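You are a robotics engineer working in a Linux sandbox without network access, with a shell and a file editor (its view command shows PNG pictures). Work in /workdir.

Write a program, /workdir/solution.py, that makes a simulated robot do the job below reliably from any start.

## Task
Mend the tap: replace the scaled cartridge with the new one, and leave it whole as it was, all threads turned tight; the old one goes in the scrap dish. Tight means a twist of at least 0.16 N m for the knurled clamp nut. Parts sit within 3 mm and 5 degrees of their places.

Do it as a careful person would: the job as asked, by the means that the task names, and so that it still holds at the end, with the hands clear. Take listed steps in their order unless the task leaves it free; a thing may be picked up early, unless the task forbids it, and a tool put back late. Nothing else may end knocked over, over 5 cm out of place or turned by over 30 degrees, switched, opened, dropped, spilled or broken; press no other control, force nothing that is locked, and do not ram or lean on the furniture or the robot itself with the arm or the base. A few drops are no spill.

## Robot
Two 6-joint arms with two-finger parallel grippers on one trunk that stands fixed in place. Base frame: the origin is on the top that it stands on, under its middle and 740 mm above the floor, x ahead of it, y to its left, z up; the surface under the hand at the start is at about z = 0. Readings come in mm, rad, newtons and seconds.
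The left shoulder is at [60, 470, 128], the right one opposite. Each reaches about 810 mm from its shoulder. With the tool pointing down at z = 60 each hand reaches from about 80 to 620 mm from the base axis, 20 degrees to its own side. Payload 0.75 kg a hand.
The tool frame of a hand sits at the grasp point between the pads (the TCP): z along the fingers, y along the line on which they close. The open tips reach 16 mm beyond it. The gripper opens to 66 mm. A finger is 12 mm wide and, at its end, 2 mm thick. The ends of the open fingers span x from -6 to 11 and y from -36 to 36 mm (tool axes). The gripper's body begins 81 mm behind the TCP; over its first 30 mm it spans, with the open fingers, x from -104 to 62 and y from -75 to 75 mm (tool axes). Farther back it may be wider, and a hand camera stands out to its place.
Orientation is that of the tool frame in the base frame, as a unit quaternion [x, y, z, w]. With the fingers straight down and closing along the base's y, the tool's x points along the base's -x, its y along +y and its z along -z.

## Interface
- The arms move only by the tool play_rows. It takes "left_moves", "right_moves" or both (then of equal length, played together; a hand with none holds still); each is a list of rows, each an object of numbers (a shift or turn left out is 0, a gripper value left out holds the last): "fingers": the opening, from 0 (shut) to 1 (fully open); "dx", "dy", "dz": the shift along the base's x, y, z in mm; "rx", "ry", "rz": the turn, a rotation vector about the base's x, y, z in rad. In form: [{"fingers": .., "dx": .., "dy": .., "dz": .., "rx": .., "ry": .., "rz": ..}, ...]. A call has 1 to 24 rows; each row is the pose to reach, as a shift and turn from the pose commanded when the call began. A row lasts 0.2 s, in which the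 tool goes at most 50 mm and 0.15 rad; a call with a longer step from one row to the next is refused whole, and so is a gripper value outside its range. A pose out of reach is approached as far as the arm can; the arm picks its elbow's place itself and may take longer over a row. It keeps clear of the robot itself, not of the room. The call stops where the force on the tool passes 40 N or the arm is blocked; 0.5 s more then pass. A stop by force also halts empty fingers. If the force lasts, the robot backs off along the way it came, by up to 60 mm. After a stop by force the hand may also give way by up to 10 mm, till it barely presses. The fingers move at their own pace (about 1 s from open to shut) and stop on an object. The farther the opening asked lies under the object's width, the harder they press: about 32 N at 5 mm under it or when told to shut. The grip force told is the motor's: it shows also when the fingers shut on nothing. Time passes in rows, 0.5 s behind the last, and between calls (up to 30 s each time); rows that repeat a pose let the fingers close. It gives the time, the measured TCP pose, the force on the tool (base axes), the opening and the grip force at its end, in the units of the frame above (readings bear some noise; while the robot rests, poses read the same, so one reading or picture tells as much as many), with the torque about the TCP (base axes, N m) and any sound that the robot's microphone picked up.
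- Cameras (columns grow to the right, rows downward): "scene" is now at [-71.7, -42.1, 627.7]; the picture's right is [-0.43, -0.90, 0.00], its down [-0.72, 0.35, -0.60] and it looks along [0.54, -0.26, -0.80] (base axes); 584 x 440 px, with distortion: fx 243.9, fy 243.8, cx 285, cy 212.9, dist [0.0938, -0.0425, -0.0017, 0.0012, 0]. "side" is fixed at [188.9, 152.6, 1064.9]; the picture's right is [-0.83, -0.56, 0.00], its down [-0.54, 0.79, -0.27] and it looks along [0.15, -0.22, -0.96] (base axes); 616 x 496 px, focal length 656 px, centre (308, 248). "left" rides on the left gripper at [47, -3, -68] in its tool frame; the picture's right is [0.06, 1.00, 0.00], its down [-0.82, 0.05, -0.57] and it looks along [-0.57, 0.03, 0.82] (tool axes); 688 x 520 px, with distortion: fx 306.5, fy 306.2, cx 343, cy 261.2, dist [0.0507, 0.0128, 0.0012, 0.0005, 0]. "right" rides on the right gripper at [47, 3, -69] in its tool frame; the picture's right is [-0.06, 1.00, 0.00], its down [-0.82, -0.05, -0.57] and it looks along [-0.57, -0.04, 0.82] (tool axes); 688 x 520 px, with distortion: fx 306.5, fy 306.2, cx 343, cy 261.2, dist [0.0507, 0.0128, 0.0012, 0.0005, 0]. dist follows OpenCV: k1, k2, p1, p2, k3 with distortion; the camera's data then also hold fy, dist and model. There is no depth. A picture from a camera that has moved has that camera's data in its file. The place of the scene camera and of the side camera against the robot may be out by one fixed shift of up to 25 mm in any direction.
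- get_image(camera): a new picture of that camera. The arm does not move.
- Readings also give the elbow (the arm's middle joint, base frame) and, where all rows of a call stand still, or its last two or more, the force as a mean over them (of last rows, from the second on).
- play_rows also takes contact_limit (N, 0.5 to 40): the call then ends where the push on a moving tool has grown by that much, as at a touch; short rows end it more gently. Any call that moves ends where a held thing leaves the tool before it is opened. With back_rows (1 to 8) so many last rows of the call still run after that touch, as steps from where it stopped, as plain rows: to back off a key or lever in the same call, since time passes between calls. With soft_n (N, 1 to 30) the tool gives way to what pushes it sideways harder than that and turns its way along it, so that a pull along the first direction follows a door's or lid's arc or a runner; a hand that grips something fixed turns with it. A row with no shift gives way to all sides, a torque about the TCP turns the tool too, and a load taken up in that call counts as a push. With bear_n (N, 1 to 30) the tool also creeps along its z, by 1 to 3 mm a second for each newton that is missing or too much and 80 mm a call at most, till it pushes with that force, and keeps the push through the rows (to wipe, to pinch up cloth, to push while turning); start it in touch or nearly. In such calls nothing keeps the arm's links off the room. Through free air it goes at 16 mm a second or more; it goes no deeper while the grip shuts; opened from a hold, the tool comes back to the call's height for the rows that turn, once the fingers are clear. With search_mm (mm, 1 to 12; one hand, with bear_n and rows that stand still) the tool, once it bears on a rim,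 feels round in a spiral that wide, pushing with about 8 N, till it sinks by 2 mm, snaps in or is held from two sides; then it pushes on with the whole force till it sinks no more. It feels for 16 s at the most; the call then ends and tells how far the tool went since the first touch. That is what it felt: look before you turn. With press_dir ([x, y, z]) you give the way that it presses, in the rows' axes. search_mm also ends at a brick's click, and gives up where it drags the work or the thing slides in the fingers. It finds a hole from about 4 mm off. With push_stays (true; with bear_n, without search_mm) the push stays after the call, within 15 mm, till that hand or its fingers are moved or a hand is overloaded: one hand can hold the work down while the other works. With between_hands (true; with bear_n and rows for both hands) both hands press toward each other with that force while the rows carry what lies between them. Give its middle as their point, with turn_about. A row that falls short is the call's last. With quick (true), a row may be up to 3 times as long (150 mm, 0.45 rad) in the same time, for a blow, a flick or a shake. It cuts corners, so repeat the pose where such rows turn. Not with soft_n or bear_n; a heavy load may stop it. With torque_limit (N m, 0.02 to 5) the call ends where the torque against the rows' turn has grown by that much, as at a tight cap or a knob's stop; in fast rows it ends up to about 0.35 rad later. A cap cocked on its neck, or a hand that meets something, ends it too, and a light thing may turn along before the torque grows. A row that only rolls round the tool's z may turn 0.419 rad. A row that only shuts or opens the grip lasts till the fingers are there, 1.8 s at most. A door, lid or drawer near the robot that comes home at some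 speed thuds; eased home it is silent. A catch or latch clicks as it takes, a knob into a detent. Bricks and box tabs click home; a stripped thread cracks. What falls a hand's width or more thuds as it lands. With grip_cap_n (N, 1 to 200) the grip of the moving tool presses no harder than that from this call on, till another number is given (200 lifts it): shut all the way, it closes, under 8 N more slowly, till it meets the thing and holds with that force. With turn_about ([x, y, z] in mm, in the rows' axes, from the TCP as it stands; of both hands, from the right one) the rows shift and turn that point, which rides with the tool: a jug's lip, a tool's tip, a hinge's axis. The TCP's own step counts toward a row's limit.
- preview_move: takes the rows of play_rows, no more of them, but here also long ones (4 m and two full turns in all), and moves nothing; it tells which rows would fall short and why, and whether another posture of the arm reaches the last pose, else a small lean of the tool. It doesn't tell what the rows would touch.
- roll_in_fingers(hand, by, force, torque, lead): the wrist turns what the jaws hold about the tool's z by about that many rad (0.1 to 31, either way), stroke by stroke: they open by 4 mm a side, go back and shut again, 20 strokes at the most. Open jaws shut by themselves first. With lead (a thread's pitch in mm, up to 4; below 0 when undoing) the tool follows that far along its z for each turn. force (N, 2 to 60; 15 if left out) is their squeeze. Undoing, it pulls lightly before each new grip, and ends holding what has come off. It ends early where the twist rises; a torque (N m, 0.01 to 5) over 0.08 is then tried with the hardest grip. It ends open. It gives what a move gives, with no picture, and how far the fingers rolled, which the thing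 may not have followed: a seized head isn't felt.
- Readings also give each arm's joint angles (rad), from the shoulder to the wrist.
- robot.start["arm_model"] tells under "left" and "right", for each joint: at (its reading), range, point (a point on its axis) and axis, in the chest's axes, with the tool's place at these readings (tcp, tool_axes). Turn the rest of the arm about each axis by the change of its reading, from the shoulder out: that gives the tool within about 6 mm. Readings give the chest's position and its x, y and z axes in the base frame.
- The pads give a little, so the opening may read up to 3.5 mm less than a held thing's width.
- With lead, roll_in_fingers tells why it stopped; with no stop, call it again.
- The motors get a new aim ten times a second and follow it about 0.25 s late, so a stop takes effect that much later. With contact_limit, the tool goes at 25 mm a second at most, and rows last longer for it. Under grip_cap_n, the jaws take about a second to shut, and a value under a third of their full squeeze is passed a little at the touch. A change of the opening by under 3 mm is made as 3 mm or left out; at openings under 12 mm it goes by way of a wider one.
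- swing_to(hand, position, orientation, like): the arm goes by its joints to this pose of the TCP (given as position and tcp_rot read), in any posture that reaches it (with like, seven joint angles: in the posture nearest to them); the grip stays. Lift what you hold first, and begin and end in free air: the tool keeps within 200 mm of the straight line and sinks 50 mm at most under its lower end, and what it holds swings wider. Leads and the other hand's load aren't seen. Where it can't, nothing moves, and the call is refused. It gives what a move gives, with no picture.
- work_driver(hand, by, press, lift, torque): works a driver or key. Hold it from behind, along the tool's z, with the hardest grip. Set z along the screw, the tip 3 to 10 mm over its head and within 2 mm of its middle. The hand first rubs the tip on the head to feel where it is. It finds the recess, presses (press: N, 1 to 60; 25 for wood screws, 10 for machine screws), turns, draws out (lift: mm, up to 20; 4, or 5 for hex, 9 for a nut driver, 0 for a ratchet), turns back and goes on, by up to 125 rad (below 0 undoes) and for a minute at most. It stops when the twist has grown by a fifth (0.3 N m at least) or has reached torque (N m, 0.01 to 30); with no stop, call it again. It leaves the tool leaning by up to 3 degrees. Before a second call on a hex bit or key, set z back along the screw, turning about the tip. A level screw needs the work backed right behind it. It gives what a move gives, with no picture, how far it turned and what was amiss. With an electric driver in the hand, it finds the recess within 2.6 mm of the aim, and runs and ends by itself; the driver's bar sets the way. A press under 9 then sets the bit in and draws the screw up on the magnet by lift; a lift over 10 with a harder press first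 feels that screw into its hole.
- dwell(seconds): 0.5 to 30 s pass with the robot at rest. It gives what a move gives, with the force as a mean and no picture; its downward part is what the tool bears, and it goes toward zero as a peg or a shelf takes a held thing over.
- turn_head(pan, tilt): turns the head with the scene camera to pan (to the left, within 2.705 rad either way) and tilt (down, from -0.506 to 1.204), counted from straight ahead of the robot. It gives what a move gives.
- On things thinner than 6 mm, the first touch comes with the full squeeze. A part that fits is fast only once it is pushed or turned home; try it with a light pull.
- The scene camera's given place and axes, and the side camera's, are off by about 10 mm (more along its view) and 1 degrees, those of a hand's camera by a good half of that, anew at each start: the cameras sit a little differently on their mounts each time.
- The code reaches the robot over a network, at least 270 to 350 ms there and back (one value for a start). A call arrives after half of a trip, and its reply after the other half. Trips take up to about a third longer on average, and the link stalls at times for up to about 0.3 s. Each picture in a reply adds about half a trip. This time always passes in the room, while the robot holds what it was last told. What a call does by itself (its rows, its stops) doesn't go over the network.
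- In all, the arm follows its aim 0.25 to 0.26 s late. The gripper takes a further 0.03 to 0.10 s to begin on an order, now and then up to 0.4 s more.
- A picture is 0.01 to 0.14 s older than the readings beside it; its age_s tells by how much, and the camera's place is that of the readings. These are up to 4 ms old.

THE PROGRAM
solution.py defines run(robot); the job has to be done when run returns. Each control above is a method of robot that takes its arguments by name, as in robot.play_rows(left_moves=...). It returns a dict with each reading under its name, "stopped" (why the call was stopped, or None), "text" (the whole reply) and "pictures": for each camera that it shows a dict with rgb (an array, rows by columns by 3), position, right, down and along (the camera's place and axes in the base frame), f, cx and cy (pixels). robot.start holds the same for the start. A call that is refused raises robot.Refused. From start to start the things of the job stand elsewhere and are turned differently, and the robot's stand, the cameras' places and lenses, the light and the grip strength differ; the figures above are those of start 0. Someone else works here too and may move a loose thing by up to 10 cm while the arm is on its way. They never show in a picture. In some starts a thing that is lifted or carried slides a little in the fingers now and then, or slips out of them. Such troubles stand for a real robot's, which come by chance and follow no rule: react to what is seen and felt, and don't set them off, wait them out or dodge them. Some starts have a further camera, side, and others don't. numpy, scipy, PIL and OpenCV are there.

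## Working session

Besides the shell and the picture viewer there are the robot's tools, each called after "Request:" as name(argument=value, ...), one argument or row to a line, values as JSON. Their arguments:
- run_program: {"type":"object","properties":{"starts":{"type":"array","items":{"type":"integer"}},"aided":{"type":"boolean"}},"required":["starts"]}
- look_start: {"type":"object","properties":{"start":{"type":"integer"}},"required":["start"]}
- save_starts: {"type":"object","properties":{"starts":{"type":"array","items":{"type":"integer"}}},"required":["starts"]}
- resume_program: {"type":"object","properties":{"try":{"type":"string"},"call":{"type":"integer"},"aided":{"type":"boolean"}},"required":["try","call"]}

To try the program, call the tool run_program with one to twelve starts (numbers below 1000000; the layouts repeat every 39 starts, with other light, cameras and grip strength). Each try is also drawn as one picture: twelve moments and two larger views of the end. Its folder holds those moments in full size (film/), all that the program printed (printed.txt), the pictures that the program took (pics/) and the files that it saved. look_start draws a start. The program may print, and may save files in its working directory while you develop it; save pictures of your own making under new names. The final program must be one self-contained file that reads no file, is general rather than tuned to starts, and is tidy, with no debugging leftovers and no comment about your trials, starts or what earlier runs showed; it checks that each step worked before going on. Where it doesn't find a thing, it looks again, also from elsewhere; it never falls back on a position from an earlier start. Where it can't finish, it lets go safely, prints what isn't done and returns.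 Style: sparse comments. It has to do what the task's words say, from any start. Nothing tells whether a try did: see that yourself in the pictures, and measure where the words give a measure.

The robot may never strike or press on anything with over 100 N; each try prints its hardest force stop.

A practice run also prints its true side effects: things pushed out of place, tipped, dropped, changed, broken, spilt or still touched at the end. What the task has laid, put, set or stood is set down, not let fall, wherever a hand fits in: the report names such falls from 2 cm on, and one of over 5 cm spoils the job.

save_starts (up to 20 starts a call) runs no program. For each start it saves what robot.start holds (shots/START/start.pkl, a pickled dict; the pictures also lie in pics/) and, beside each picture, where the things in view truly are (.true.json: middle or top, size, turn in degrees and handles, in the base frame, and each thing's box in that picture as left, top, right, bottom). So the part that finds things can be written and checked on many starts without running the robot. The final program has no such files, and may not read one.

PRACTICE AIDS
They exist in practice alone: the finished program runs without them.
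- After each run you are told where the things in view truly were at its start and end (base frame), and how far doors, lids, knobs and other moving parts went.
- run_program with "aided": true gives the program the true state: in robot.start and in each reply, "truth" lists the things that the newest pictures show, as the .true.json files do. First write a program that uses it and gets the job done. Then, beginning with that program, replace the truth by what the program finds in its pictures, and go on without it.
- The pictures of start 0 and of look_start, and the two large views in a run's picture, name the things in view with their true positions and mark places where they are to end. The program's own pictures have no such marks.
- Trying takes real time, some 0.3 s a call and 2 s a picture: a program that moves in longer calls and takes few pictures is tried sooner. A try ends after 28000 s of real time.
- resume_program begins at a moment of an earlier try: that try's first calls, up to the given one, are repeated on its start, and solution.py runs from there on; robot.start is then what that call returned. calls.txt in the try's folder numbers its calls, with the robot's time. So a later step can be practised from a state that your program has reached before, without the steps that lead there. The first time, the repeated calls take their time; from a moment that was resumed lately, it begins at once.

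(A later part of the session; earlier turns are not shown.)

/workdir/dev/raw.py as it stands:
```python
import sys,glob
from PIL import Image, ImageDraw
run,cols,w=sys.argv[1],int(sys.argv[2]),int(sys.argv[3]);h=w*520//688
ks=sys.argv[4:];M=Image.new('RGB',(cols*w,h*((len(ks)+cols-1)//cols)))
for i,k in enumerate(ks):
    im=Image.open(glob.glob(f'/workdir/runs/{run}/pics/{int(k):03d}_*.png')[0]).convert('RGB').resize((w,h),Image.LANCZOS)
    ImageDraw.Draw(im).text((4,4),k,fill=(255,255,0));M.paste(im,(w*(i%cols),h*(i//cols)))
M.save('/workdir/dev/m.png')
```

View /workdir/dev/m.png

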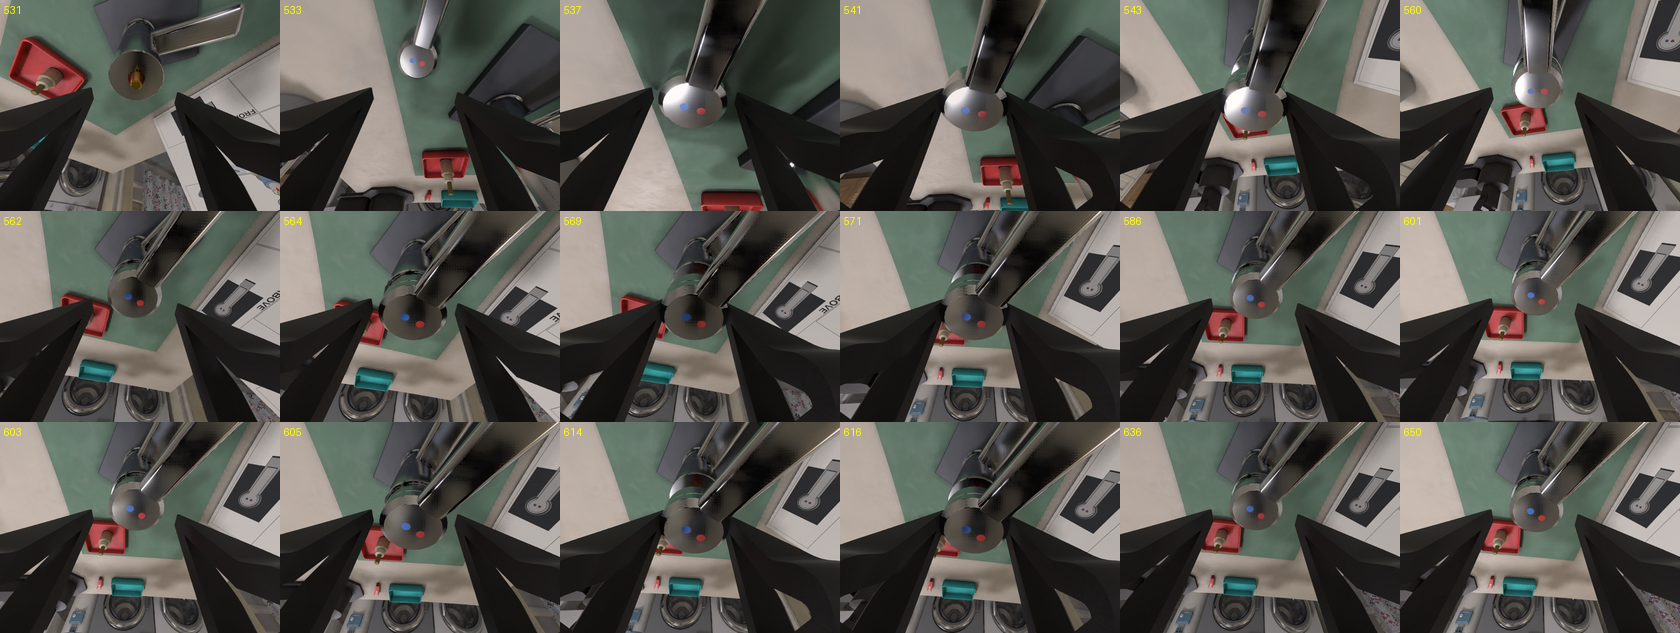

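Request:
run_program(
  starts=[234,240,254,257,259,237,242,244,267,235,236,256],
)

```text
start 234: the program ran to its end; ended at 1035 s after 558 calls; force stops 0; side effects: none; picture: runs/039_start234/film.png
truly, at the start (base frame, mm): mixer tap body middle [327.0, -35.0, 62.0], turned -96.0 degrees; new cartridge middle [447.0, 86.0, 45.0], turned 37.0 degrees; chrome shroud middle [324.0, -67.0, 129.0], turned -96.0 degrees; tap lever middle [328.0, -32.0, 179.0], turned -96.0 degrees; scrap dish top [285.0, -200.0, 12.0], turned -90.0 degrees; scrap dish middle [285.0, -200.0, 19.0], turned -90.0 degrees; blue pyjama top middle [360.0, 542.0, 36.0], its own corners (two of the hem, then the upper outer ends) [[355.0, 621.0, 5.0], [364.0, 549.0, 5.0], [261.0, 492.0, 5.0], [436.0, 596.0, 5.0]], the middle of its top edge [338.0, 458.0, 9.0], 20% lying open; washing tub middle [350.0, 545.0, 42.0], turned 180.0 degrees; green work board middle [365.0, 50.0, 4.0], turned -90.0 degrees; peg tray middle [340.0, -460.0, 15.0], turned -90.0 degrees; peg middle [225.0, -450.0, 8.0], turned -100.0 degrees
truly, at the end (base frame, mm): mixer tap body middle [327.0, -36.0, 62.0], turned -95.0 degrees; new cartridge middle [324.0, -69.0, 135.0], turned 34.0 degrees; thrust collar middle [324.0, -68.0, 138.0], turned -28.0 degrees; heat limiter ring middle [325.0, -69.0, 153.0], turned -96.0 degrees; chrome shroud middle [324.0, -68.0, 129.0], turned -94.0 degrees; tap lever middle [328.0, -33.0, 179.0], turned -96.0 degrees; scaled cartridge middle [284.0, -200.0, 49.0], turned -95.0 degrees; scrap dish top [285.0, -200.0, 12.0], turned -90.0 degrees; blue pyjama top middle [360.0, 542.0, 36.0], its own corners (two of the hem, then the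 upper outer ends) [[355.0, 621.0, 5.0], [364.0, 549.0, 5.0], [261.0, 492.0, 5.0], [436.0, 596.0, 5.0]], the middle of its top edge [338.0, 458.0, 9.0], 20% lying open; washing tub middle [350.0, 545.0, 42.0], turned 180.0 degrees; peg tray middle [340.0, -460.0, 15.0], turned -90.0 degrees; peg middle [225.0, -450.0, 8.0], turned -100.0 degrees; scrap dish middle [285.0, -200.0, 19.0], turned -90.0 degrees

start 240: the program ran to its end; ended at 989 s after 568 calls; force stops 0; side effects: none; picture: runs/039_start240/film.png
truly, at the start (base frame, mm): mixer tap body middle [393.0, -41.0, 62.0], turned -128.0 degrees; new cartridge middle [464.0, -207.0, 45.0], turned -55.0 degrees; chrome shroud middle [373.0, -66.0, 129.0], turned -128.0 degrees; tap lever middle [395.0, -38.0, 179.0], turned -128.0 degrees; scrap dish top [271.0, -288.0, 12.0], turned -90.0 degrees; blue pyjama top middle [360.0, 492.0, 36.0], its own corners (two of the hem, then the upper outer ends) [[355.0, 571.0, 5.0], [364.0, 499.0, 5.0], [261.0, 442.0, 5.0], [436.0, 546.0, 5.0]], the middle of its top edge [338.0, 408.0, 9.0], 20% lying open; scrap dish middle [271.0, -288.0, 19.0], turned -90.0 degrees; washing tub middle [350.0, 495.0, 42.0], turned 180.0 degrees; peg tray middle [340.0, -510.0, 15.0], turned -90.0 degrees; green work board middle [353.0, -39.0, 4.0], turned -90.0 degrees; peg middle [225.0, -500.0, 8.0], turned -100.0 degrees
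truly, at the end (base frame, mm): mixer tap body middle [392.0, -41.0, 62.0], turned -128.0 degrees; new cartridge middle [372.0, -68.0, 135.0], turned -55.0 degrees; chrome shroud middle [372.0, -67.0, 129.0], turned -132.0 degrees; tap lever middle [395.0, -39.0, 179.0], turned -129.0 degrees; scaled cartridge middle [273.0, -287.0, 49.0], turned -128.0 degrees; scrap dish top [271.0, -288.0, 12.0], turned -90.0 degrees; blue pyjama top middle [360.0, 492.0, 36.0], its own corners (two of the hem, then the upper outer ends) [[355.0, 571.0, 5.0], [364.0, 499.0, 5.0], [261.0, 442.0, 5.0], [436.0, 546.0, 5.0]], the middle of its top edge [338.0, 408.0, 9.0], 20% lying open; washing tub middle [350.0, 495.0, 42.0], turned 180.0 degrees; peg tray middle [340.0, -510.0, 15.0], turned -90.0 degrees; peg middle [225.0, -500.0, 8.0], turned -100.0 degrees; scrap dish middle [271.0, -288.0, 19.0], turned -90.0 degrees
Trying again: the right arm stopped: stopped in row 5 (right hand): the held thing left the tool; the commanded pose is now the measured one
Trying again: the lever isn't in its place

start 254: the program ran to its end; ended at 989 s after 525 calls; force stops 0; side effects: none; picture: runs/039_start254/film.png
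truly, at the start (base frame, mm): mixer tap body middle [286.0, 10.0, 62.0], turned -109.0 degrees; new cartridge middle [358.0, -165.0, 45.0], turned -143.0 degrees; chrome shroud middle [275.0, -20.0, 129.0], turned -109.0 degrees; tap lever middle [287.0, 13.0, 179.0], turned -109.0 degrees; scrap dish top [253.0, -189.0, 12.0], turned -92.0 degrees; blue pyjama top middle [360.0, 542.0, 36.0], its own corners (two of the hem, then the upper outer ends) [[355.0, 621.0, 5.0], [364.0, 549.0, 5.0], [261.0, 492.0, 5.0], [436.0, 596.0, 5.0]], the middle of its top edge [338.0, 458.0, 9.0], 20% lying open; scrap dish middle [253.0, -189.0, 19.0], turned -92.0 degrees; washing tub middle [350.0, 545.0, 42.0], turned 180.0 degrees; green work board middle [341.0, 58.0, 4.0], turned -92.0 degrees; peg tray middle [340.0, -460.0, 15.0], turned -90.0 degrees; peg middle [225.0, -450.0, 8.0], turned -100.0 degrees
truly, at the end (base frame, mm): mixer tap body middle [285.0, 10.0, 62.0], turned -110.0 degrees; new cartridge middle [274.0, -21.0, 135.0], turned -144.0 degrees; chrome shroud middle [274.0, -21.0, 129.0], turned -109.0 degrees; tap lever middle [287.0, 12.0, 179.0], turned -111.0 degrees; scaled cartridge middle [253.0, -190.0, 49.0], turned -109.0 degrees; scrap dish top [253.0, -189.0, 12.0], turned -92.0 degrees; blue pyjama top middle [360.0, 542.0, 36.0], its own corners (two of the hem, then the upper outer ends) [[355.0, 621.0, 5.0], [364.0, 549.0, 5.0], [261.0, 492.0, 5.0], [436.0, 596.0, 5.0]], the middle of its top edge [338.0, 458.0, 9.0], 20% lying open; washing tub middle [350.0, 545.0, 42.0], turned 180.0 degrees; peg tray middle [340.0, -460.0, 15.0], turned -90.0 degrees; peg middle [225.0, -450.0, 8.0], turned -100.0 degrees; scrap dish middle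 [253.0, -189.0, 19.0], turned -92.0 degrees

start 257: the program ran to its end; ended at 919 s after 510 calls; force stops 0; side effects: none; picture: runs/039_start257/film.png
truly, at the start (base frame, mm): mixer tap body middle [350.0, -48.0, 62.0], turned -88.0 degrees; new cartridge middle [441.0, -191.0, 45.0], turned 9.0 degrees; chrome shroud middle [351.0, -80.0, 129.0], turned -88.0 degrees; tap lever middle [349.0, -45.0, 179.0], turned -88.0 degrees; scrap dish top [257.0, -373.0, 12.0], turned -88.0 degrees; blue pyjama top middle [360.0, 442.0, 36.0], its own corners (two of the hem, then the upper outer ends) [[355.0, 521.0, 5.0], [364.0, 449.0, 5.0], [261.0, 392.0, 5.0], [436.0, 496.0, 5.0]], the middle of its top edge [338.0, 358.0, 9.0], 20% lying open; washing tub middle [350.0, 445.0, 42.0], turned 180.0 degrees; scrap dish middle [257.0, -373.0, 19.0], turned -88.0 degrees; green work board middle [331.0, -121.0, 4.0], turned -88.0 degrees; peg tray middle [340.0, -560.0, 15.0], turned -90.0 degrees; peg middle [225.0, -550.0, 8.0], turned -100.0 degrees
truly, at the end (base frame, mm): mixer tap body middle [350.0, -48.0, 62.0], turned -88.0 degrees; new cartridge middle [351.0, -81.0, 135.0], turned 10.0 degrees; chrome shroud middle [351.0, -80.0, 129.0], turned -88.0 degrees; tap lever middle [350.0, -44.0, 179.0], turned -88.0 degrees; scaled cartridge middle [258.0, -373.0, 49.0], turned -88.0 degrees; scrap dish top [258.0, -373.0, 12.0], turned -89.0 degrees; blue pyjama top middle [360.0, 442.0, 36.0], its own corners (two of the hem, then the upper outer ends) [[355.0, 521.0, 5.0], [364.0, 449.0, 5.0], [261.0, 392.0, 5.0], [436.0, 496.0, 5.0]], the middle of its top edge [338.0, 358.0, 9.0], 20% lying open; washing tub middle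 [350.0, 445.0, 42.0], turned 180.0 degrees; scrap dish middle [258.0, -373.0, 19.0], turned -89.0 degrees; peg tray middle [340.0, -560.0, 15.0], turned -90.0 degrees; peg middle [225.0, -550.0, 8.0], turned -100.0 degrees
Trying again: the shroud isn't where it should be

start 259: the program ran to its end; ended at 217 s after 89 calls; force stops 0; side effects: none; picture: runs/039_start259/film.png
truly, at the start (base frame, mm): mixer tap body middle [317.0, 15.0, 62.0], turned -42.0 degrees; new cartridge middle [426.0, -189.0, 45.0], turned -174.0 degrees; chrome shroud middle [341.0, -7.0, 129.0], turned -42.0 degrees; tap lever middle [314.0, 17.0, 179.0], turned -42.0 degrees; scrap dish top [274.0, -221.0, 12.0], turned -90.0 degrees; scrap dish middle [274.0, -221.0, 19.0], turned -90.0 degrees; green work board middle [355.0, 29.0, 4.0], turned -90.0 degrees; leaflet middle [644.0, -20.0, 133.0], turned -90.0 degrees
truly, at the end (base frame, mm): mixer tap body middle [317.0, 15.0, 62.0], turned -42.0 degrees; new cartridge middle [426.0, -189.0, 45.0], turned -174.0 degrees; chrome shroud middle [341.0, -7.0, 129.0], turned -42.0 degrees; tap lever middle [529.0, 52.0, 52.0], turned -158.0 degrees; scaled cartridge middle [341.0, -7.0, 135.0], turned -42.0 degrees; scrap dish top [274.0, -221.0, 12.0], turned -90.0 degrees; blue pyjama top middle [360.0, 492.0, 36.0], its own corners (two of the hem, then the upper outer ends) [[355.0, 571.0, 5.0], [364.0, 499.0, 5.0], [261.0, 442.0, 5.0], [436.0, 546.0, 5.0]], the middle of its top edge [338.0, 408.0, 9.0], 20% lying open; washing tub middle [350.0, 495.0, 42.0], turned 180.0 degrees; peg tray middle [340.0, -510.0, 15.0], turned -90.0 degrees; peg middle [225.0, -500.0, 8.0], turned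 -100.0 degrees; scrap dish middle [274.0, -221.0, 19.0], turned -90.0 degrees
Trying again: the left arm stopped: stopped in row 11 (left hand): the held thing left the tool; the commanded pose is now the measured one
Stopped: the lever was not found
Not done: take off the lever; take off the shroud; take off the limiter ring; take off the clamp nut; take off the thrust collar; put the old cartridge in the scrap dish; fit the new cartridge; fit the thrust collar; fit the clamp nut; fit the limiter ring; fit the shroud; fit the lever

start 237: the program ran to its end; ended at 533 s after 283 calls; force stops 0; side effects: mixer worn is still touched; mixer collar is still touched; picture: runs/039_start237/film.png
truly, at the start (base frame, mm): mixer tap body middle [385.0, 88.0, 62.0], turned -62.0 degrees; new cartridge middle [336.0, -75.0, 45.0], turned -24.0 degrees; chrome shroud middle [400.0, 59.0, 129.0], turned -62.0 degrees; tap lever middle [383.0, 91.0, 179.0], turned -62.0 degrees; scrap dish top [240.0, -179.0, 12.0], turned -94.0 degrees; scrap dish middle [240.0, -179.0, 19.0], turned -94.0 degrees; green work board middle [337.0, 65.0, 4.0], turned -94.0 degrees; leaflet middle [635.0, 50.0, 133.0], turned -90.0 degrees
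truly, at the end (base frame, mm): mixer tap body middle [384.0, 88.0, 62.0], turned -62.0 degrees; new cartridge middle [336.0, -75.0, 45.0], turned -24.0 degrees; thrust collar middle [203.0, -48.0, 94.0], turned -47.0 degrees; heat limiter ring middle [267.0, 207.0, 12.0], turned -62.0 degrees; knurled clamp nut middle [333.0, 290.0, 29.0], turned 137.0 degrees; chrome shroud middle [450.0, 253.0, 39.0], turned -62.0 degrees; tap lever middle [209.0, 75.0, 27.0], turned -63.0 degrees; scaled cartridge middle [203.0, -48.0, 91.0], turned -63.0 degrees; scrap dish top [240.0, -179.0, 12.0], turned -94.0 degrees; scrap dish middle [240.0, -179.0, 19.0], turned -94.0 degrees; green work board middle [336.0, 65.0, 4.0], turned -94.0 degrees; peg tray middle [340.0, -460.0, 15.0], turned -90.0 degrees; peg middle [225.0, -450.0, 8.0], turned -100.0 degrees; leaflet middle [635.0, 50.0, 133.0], turned -90.0 degrees
Trying again: the thrust collar isn't seen between the fingers
Trying again: the left arm was held back
Trying again: the left arm was held back
Trying again: the left arm was held back
Trying again: the left hand can't reach there
Trying again: the left hand can't reach there
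Trying again: the left hand can't reach there
Trying again: the left hand can't reach there
Trying again: the left hand can't reach there
Trying again: the left hand can't reach there
Stopped: it failed too often
Not done: take off the thrust collar; put the old cartridge in the scrap dish; fit the new cartridge; fit the thrust collar; fit the clamp nut; fit the limiter ring; fit the shroud; fit the lever
Trying again: the left hand can't reach there
Trying again: the left hand can't reach there
Trying again: the left hand can't reach there
Trying again: the left hand can't reach there
Trying again: the left hand can't reach there
Trying again: the left hand can't reach there
Trying again: the left hand can't reach there
Trying again: the left hand can't reach there
Trying again: the left hand can't reach there
Trying again: the left hand can't reach there

start 242: the program ran to its end; ended at 1156 s after 617 calls; force stops 0; side effects: none; picture: runs/039_start242/film.png
truly, at the start (base frame, mm): mixer tap body middle [350.0, 130.0, 62.0], turned -74.0 degrees; new cartridge middle [445.0, -39.0, 45.0], turned -15.0 degrees; chrome shroud middle [359.0, 98.0, 129.0], turned -74.0 degrees; tap lever middle [349.0, 133.0, 179.0], turned -74.0 degrees; scrap dish top [259.0, -180.0, 12.0], turned -90.0 degrees; scrap dish middle [259.0, -180.0, 19.0], turned -90.0 degrees; green work board middle [339.0, 70.0, 4.0], turned -90.0 degrees; leaflet middle [622.0, 87.0, 133.0], turned -92.0 degrees; blue pyjama top middle [360.0, 542.0, 36.0], its own corners (two of the hem, then the upper outer ends) [[355.0, 621.0, 5.0], [364.0, 549.0, 5.0], [261.0, 492.0, 5.0], [436.0, 596.0, 5.0]], the middle of its top edge [338.0, 458.0, 9.0], 20% lying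 open; washing tub middle [350.0, 545.0, 42.0], turned 180.0 degrees
truly, at the end (base frame, mm): mixer tap body middle [350.0, 129.0, 62.0], turned -74.0 degrees; new cartridge middle [359.0, 98.0, 135.0], turned -11.0 degrees; chrome shroud middle [359.0, 98.0, 129.0], turned -41.0 degrees; tap lever middle [350.0, 133.0, 179.0], turned -74.0 degrees; scaled cartridge middle [259.0, -183.0, 49.0], turned -74.0 degrees; scrap dish top [259.0, -180.0, 12.0], turned -90.0 degrees; blue pyjama top middle [360.0, 542.0, 36.0], its own corners (two of the hem, then the upper outer ends) [[355.0, 621.0, 5.0], [364.0, 549.0, 5.0], [261.0, 492.0, 5.0], [436.0, 596.0, 5.0]], the middle of its top edge [338.0, 458.0, 9.0], 20% lying open; washing tub middle [350.0, 545.0, 42.0], turned 180.0 degrees; peg tray middle [340.0, -460.0, 15.0], turned -90.0 degrees; peg middle [225.0, -450.0, 8.0], turned -100.0 degrees; scrap dish middle [259.0, -180.0, 19.0], turned -90.0 degrees
Trying again: the left arm stopped: stopped in row 14 (left hand): the held thing left the tool; the commanded pose is now the measured one

start 244: the program ran to its end; ended at 1005 s after 550 calls; force stops 0; side effects: none; picture: runs/039_start244/film.png
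truly, at the start (base frame, mm): mixer tap body middle [363.0, 155.0, 62.0], turned -124.0 degrees; new cartridge middle [391.0, -141.0, 45.0], turned -80.0 degrees; chrome shroud middle [344.0, 128.0, 129.0], turned -124.0 degrees; tap lever middle [364.0, 157.0, 179.0], turned -124.0 degrees; scrap dish top [268.0, -185.0, 12.0], turned -90.0 degrees; peg tray middle [340.0, -460.0, 15.0], turned -90.0 degrees; peg middle [225.0, -450.0, 8.0], turned -100.0 degrees; green work board middle [348.0, 65.0, 4.0], turned -90.0 degrees; scrap dish middle [268.0, -185.0, 19.0], turned -90.0 degrees; blue pyjama top middle [359.0, 542.0, 36.0], its own corners (two of the hem, then the upper outer ends) [[354.0, 621.0, 5.0], [364.0, 549.0, 5.0], [261.0, 493.0, 5.0], [436.0, 597.0, 5.0]], the middle of its top edge [338.0, 458.0, 9.0], 20% lying open; washing tub middle [350.0, 545.0, 42.0], turned 180.0 degrees
truly, at the end (base frame, mm): mixer tap body middle [357.0, 152.0, 62.0], turned -127.0 degrees; new cartridge middle [337.0, 126.0, 135.0], turned -84.0 degrees; chrome shroud middle [337.0, 126.0, 129.0], turned -128.0 degrees; tap lever middle [359.0, 155.0, 179.0], turned -127.0 degrees; scaled cartridge middle [270.0, -185.0, 49.0], turned -127.0 degrees; scrap dish top [269.0, -185.0, 12.0], turned -90.0 degrees; blue pyjama top middle [359.0, 542.0, 36.0], its own corners (two of the hem, then the upper outer ends) [[354.0, 621.0, 5.0], [364.0, 549.0, 5.0], [261.0, 493.0, 5.0], [436.0, 597.0, 5.0]], the middle of its top edge [338.0, 458.0, 9.0], 20% lying open; washing tub middle [350.0, 545.0, 42.0], turned 180.0 degrees; peg tray middle [340.0, -460.0, 15.0], turned -90.0 degrees; peg middle [225.0, -450.0, 8.0], turned -100.0 degrees; scrap dish middle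 [269.0, -185.0, 19.0], turned -90.0 degrees
Trying again: the left arm stopped: stopped in row 9 (left hand): the held thing left the tool; the commanded pose is now the measured one
Trying again: the limiter ring isn't where it should be

start 267: the program ran to its end; ended at 989 s after 557 calls; force stops 0; side effects: none; picture: runs/039_start267/film.png
truly, at the start (base frame, mm): mixer tap body middle [337.0, -14.0, 62.0], turned -65.0 degrees; new cartridge middle [444.0, -160.0, 45.0], turned -152.0 degrees; chrome shroud middle [351.0, -44.0, 129.0], turned -65.0 degrees; tap lever middle [336.0, -11.0, 179.0], turned -65.0 degrees; scrap dish top [267.0, -228.0, 12.0], turned -90.0 degrees; green work board middle [345.0, 23.0, 4.0], turned -90.0 degrees; scrap dish middle [267.0, -228.0, 19.0], turned -90.0 degrees; leaflet middle [635.0, 4.0, 133.0], turned -90.0 degrees; peg tray middle [340.0, -460.0, 15.0], turned -90.0 degrees; peg middle [225.0, -450.0, 8.0], turned -100.0 degrees
truly, at the end (base frame, mm): mixer tap body middle [336.0, -16.0, 62.0], turned -66.0 degrees; new cartridge middle [349.0, -46.0, 135.0], turned -153.0 degrees; thrust collar middle [349.0, -45.0, 138.0], turned -98.0 degrees; knurled clamp nut middle [350.0, -46.0, 125.0], turned 126.0 degrees; chrome shroud middle [350.0, -46.0, 129.0], turned -66.0 degrees; tap lever middle [335.0, -13.0, 179.0], turned -66.0 degrees; scaled cartridge middle [267.0, -226.0, 49.0], turned -66.0 degrees; scrap dish top [267.0, -228.0, 12.0], turned -90.0 degrees; blue pyjama top middle [360.0, 542.0, 36.0], its own corners (two of the hem, then the upper outer ends) [[355.0, 621.0, 5.0], [364.0, 549.0, 5.0], [261.0, 492.0, 5.0], [436.0, 596.0, 5.0]], the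 middle of its top edge [338.0, 458.0, 9.0], 20% lying open; washing tub middle [350.0, 545.0, 42.0], turned 180.0 degrees; peg tray middle [340.0, -460.0, 15.0], turned -90.0 degrees; peg middle [225.0, -450.0, 8.0], turned -100.0 degrees; scrap dish middle [267.0, -228.0, 19.0], turned -90.0 degrees

start 235: the program ran to its end; ended at 942 s after 525 calls; force stops 0; side effects: none; picture: runs/039_start235/film.png
truly, at the start (base frame, mm): mixer tap body middle [339.0, 115.0, 62.0], turned -124.0 degrees; new cartridge middle [427.0, -55.0, 45.0], turned 37.0 degrees; chrome shroud middle [321.0, 88.0, 129.0], turned -124.0 degrees; tap lever middle [341.0, 118.0, 179.0], turned -124.0 degrees; scrap dish top [285.0, -200.0, 12.0], turned -90.0 degrees; scrap dish middle [285.0, -200.0, 19.0], turned -90.0 degrees; green work board middle [365.0, 50.0, 4.0], turned -90.0 degrees; leaflet middle [635.0, 50.0, 133.0], turned -90.0 degrees
truly, at the end (base frame, mm): mixer tap body middle [337.0, 115.0, 62.0], turned -125.0 degrees; new cartridge middle [318.0, 89.0, 135.0], turned 37.0 degrees; chrome shroud middle [319.0, 88.0, 129.0], turned -126.0 degrees; tap lever middle [339.0, 118.0, 179.0], turned -125.0 degrees; scaled cartridge middle [286.0, -201.0, 49.0], turned -124.0 degrees; scrap dish top [285.0, -200.0, 12.0], turned -90.0 degrees; blue pyjama top middle [360.0, 542.0, 36.0], its own corners (two of the hem, then the upper outer ends) [[355.0, 621.0, 5.0], [364.0, 549.0, 5.0], [261.0, 492.0, 5.0], [436.0, 596.0, 5.0]], the middle of its top edge [338.0, 458.0, 9.0], 20% lying open; washing tub middle [350.0, 545.0, 42.0], turned 180.0 degrees; peg tray middle [340.0, -460.0, 15.0], turned -90.0 degrees; peg middle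 [225.0, -450.0, 8.0], turned -100.0 degrees; scrap dish middle [285.0, -200.0, 19.0], turned -90.0 degrees

start 236: the program ran to its end; ended at 951 s after 523 calls; force stops 0; side effects: none; picture: runs/039_start236/film.png
truly, at the start (base frame, mm): mixer tap body middle [338.0, 60.0, 62.0], turned -124.0 degrees; new cartridge middle [463.0, -222.0, 45.0], turned 77.0 degrees; chrome shroud middle [319.0, 33.0, 129.0], turned -124.0 degrees; tap lever middle [340.0, 62.0, 179.0], turned -124.0 degrees; scrap dish top [275.0, -286.0, 12.0], turned -91.0 degrees; green work board middle [358.0, -37.0, 4.0], turned -91.0 degrees; scrap dish middle [275.0, -286.0, 19.0], turned -91.0 degrees; leaflet middle [635.0, -50.0, 133.0], turned -90.0 degrees; blue pyjama top middle [360.0, 442.0, 36.0], its own corners (two of the hem, then the upper outer ends) [[355.0, 521.0, 5.0], [364.0, 449.0, 5.0], [261.0, 392.0, 5.0], [436.0, 496.0, 5.0]], the middle of its top edge [338.0, 358.0, 9.0], 20% lying open
truly, at the end (base frame, mm): mixer tap body middle [338.0, 59.0, 62.0], turned -125.0 degrees; new cartridge middle [319.0, 32.0, 135.0], turned 77.0 degrees; chrome shroud middle [320.0, 32.0, 129.0], turned -124.0 degrees; tap lever middle [339.0, 62.0, 179.0], turned -123.0 degrees; scaled cartridge middle [278.0, -284.0, 49.0], turned -125.0 degrees; scrap dish top [275.0, -286.0, 12.0], turned -91.0 degrees; blue pyjama top middle [360.0, 442.0, 36.0], its own corners (two of the hem, then the upper outer ends) [[355.0, 521.0, 5.0], [364.0, 449.0, 5.0], [261.0, 392.0, 5.0], [436.0, 496.0, 5.0]], the middle of its top edge [338.0, 358.0, 9.0], 20% lying open; washing tub middle [350.0, 445.0, 42.0], turned 180.0 degrees; peg tray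 middle [340.0, -560.0, 15.0], turned -90.0 degrees; peg middle [225.0, -550.0, 8.0], turned -100.0 degrees; scrap dish middle [275.0, -286.0, 19.0], turned -91.0 degrees
Trying again: the shroud has slid in the fingers

start 256: the program ran to its end; ended at 946 s after 532 calls; force stops 0; side effects: none; picture: runs/039_start256/film.png
truly, at the start (base frame, mm): mixer tap body middle [346.0, 46.0, 62.0], turned -100.0 degrees; new cartridge middle [484.0, -162.0, 45.0], turned -18.0 degrees; chrome shroud middle [340.0, 14.0, 129.0], turned -100.0 degrees; tap lever middle [346.0, 49.0, 179.0], turned -100.0 degrees; scrap dish top [277.0, -249.0, 12.0], turned -86.0 degrees; scrap dish middle [277.0, -249.0, 19.0], turned -86.0 degrees; green work board middle [341.0, 6.0, 4.0], turned -86.0 degrees; peg tray middle [340.0, -460.0, 15.0], turned -90.0 degrees; peg middle [225.0, -450.0, 8.0], turned -100.0 degrees; leaflet middle [635.0, 50.0, 133.0], turned -90.0 degrees
truly, at the end (base frame, mm): mixer tap body middle [345.0, 46.0, 62.0], turned -100.0 degrees; new cartridge middle [339.0, 14.0, 135.0], turned -17.0 degrees; chrome shroud middle [340.0, 14.0, 129.0], turned -99.0 degrees; tap lever middle [346.0, 50.0, 179.0], turned -100.0 degrees; scaled cartridge middle [280.0, -250.0, 49.0], turned -101.0 degrees; scrap dish top [277.0, -249.0, 12.0], turned -86.0 degrees; blue pyjama top middle [360.0, 542.0, 36.0], its own corners (two of the hem, then the upper outer ends) [[355.0, 621.0, 5.0], [364.0, 549.0, 5.0], [261.0, 492.0, 5.0], [436.0, 596.0, 5.0]], the middle of its top edge [338.0, 458.0, 9.0], 20% lying open; washing tub middle [350.0, 545.0, 42.0], turned 180.0 degrees; peg tray middle [340.0, -460.0, 15.0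], turned -90.0 degrees; peg middle [225.0, -450.0, 8.0], turned -100.0 degrees; scrap dish middle [277.0, -249.0, 19.0], turned -86.0 degrees
```

```bash
cd /workdir && cp solution.py solution_039.py && cp -r src src_bak39 && ls runs/039_start259/pics | grep png | tail -19 | tr '\n' ' '; python3 dev/raw.py 039_start259 6 280 $(ls runs/039_start259/pics | grep png | tail -18 | cut -c1-3); cp dev/m.png dev/m1.png; sed -n 40,68p runs/039_start259/calls.txt | awk '{printf "%s:%s:%s ",$1,$2,substr($4,1,4)}'; echo; ls runs/039_start237/pics | grep png | tail -26 | tr '\n' ' ';  python3 dev/raw.py 039_start237 4 420 $(ls runs/039_start237/pics | grep png | tail -25 | head -8 | cut -c1-3)
```

```text
045_left.png 047_left.png 050_left.png 053_left.png 055_left.png 066_left.png 073_left.png 077_left.png 080_left.png 084_left.png 088_right.png 090_right.png 094_right.png 098_left.png 100_left.png 103_left.png 105_left.png 108_left.png 111_left.png 40:101.4:play 41:101.7:get_ 42:103.7:play 43:104.0:get_ 44:105.8:play 45:107.5:play 46:108.9:play 47:110.3:play 48:111.7:play 49:113.1:play 50:114.4:play 51:115.8:play 52:116.1:get_ 53:120.2:play 54:122.0:play 55:123.2:play 56:125.4:play 57:126.7:play 58:127.0:get_ 59:128.8:swin 60:131.4:play 61:131.7:get_ 62:137.4:play 63:137.6:get_ 64:144.0:play 65:146.8:play 66:147.1:get_ 67:151.7:play 68:155.5:play 
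271_left.png 273_left.png 276_left.png 278_left.png 280_left.png 282_left.png 284_left.png 286_left.png 288_left.png 290_left.png 293_left.png 295_left.png 297_left.png 299_left.png 301_left.png 303_left.png 305_left.png 307_left.png 309_left.png 311_left.png 314_left.png 316_left.png 318_left.png 320_left.png 322_left.png 324_left.png 
```

View /workdir/dev/m1.png

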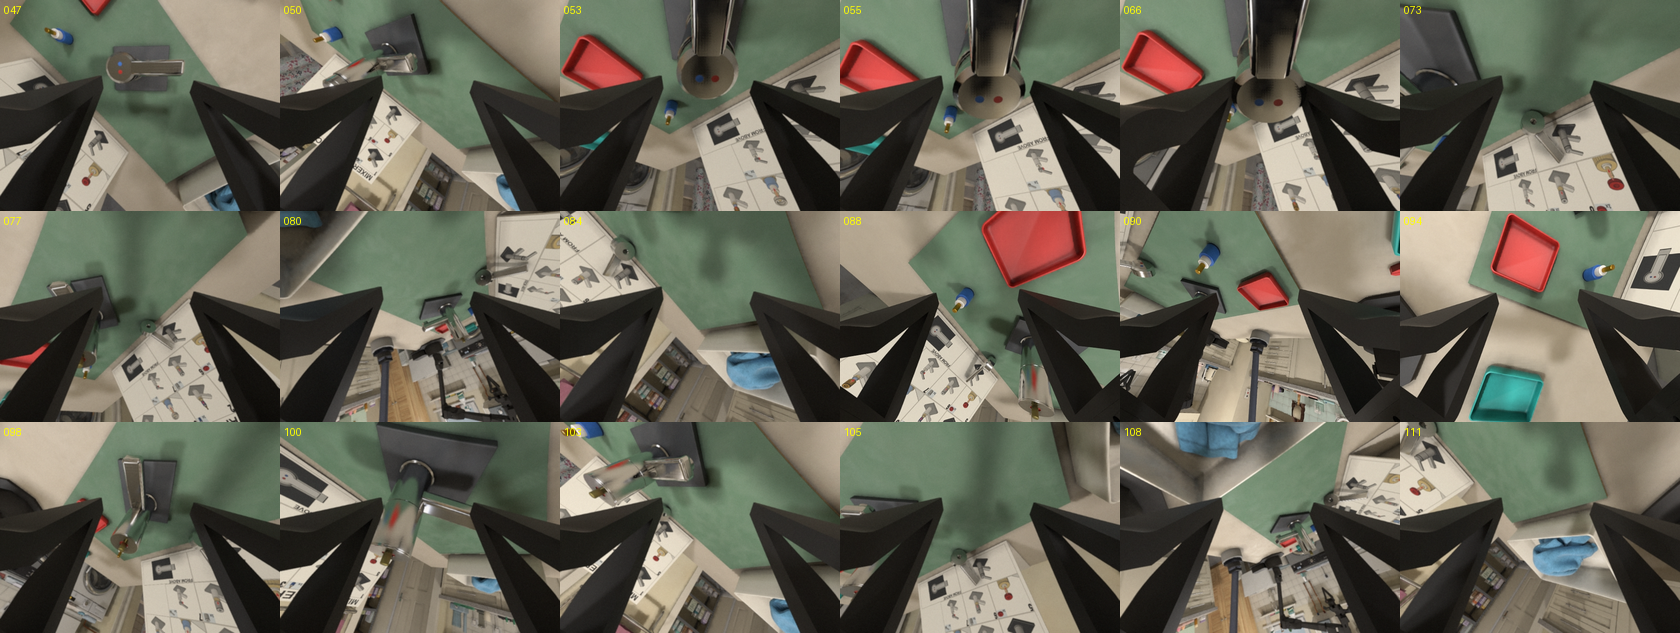

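View /workdir/dev/m.png

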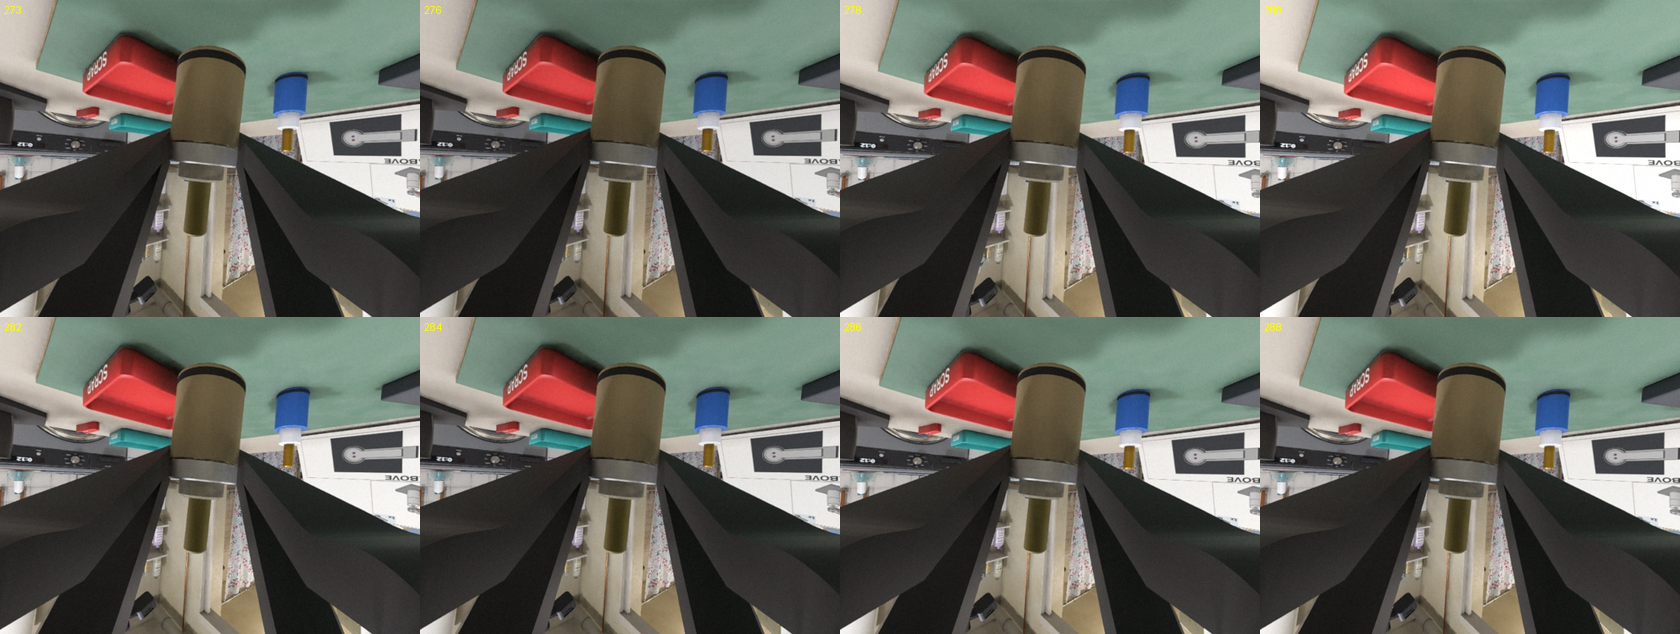

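```bash
cd /workdir; ls; wc -l src/*.py; ls runs | tail -15
```

```text
__pycache__
dev
pics
runs
shots
solution.py
solution_035.py
solution_039.py
src
src_bak27
src_bak30
src_bak33
src_bak35
src_bak39
start0
  342 src/a_base.py
  292 src/b_see.py
  170 src/c_parts.py
   79 src/d_plan.py
  345 src/e_job.py
  538 src/f_job.py
 1766 total
036_start228
037_start228
038_start228
039_start234
039_start235
039_start236
039_start237
039_start240
039_start242
039_start244
039_start254
039_start256
039_start257
039_start259
039_start267
```

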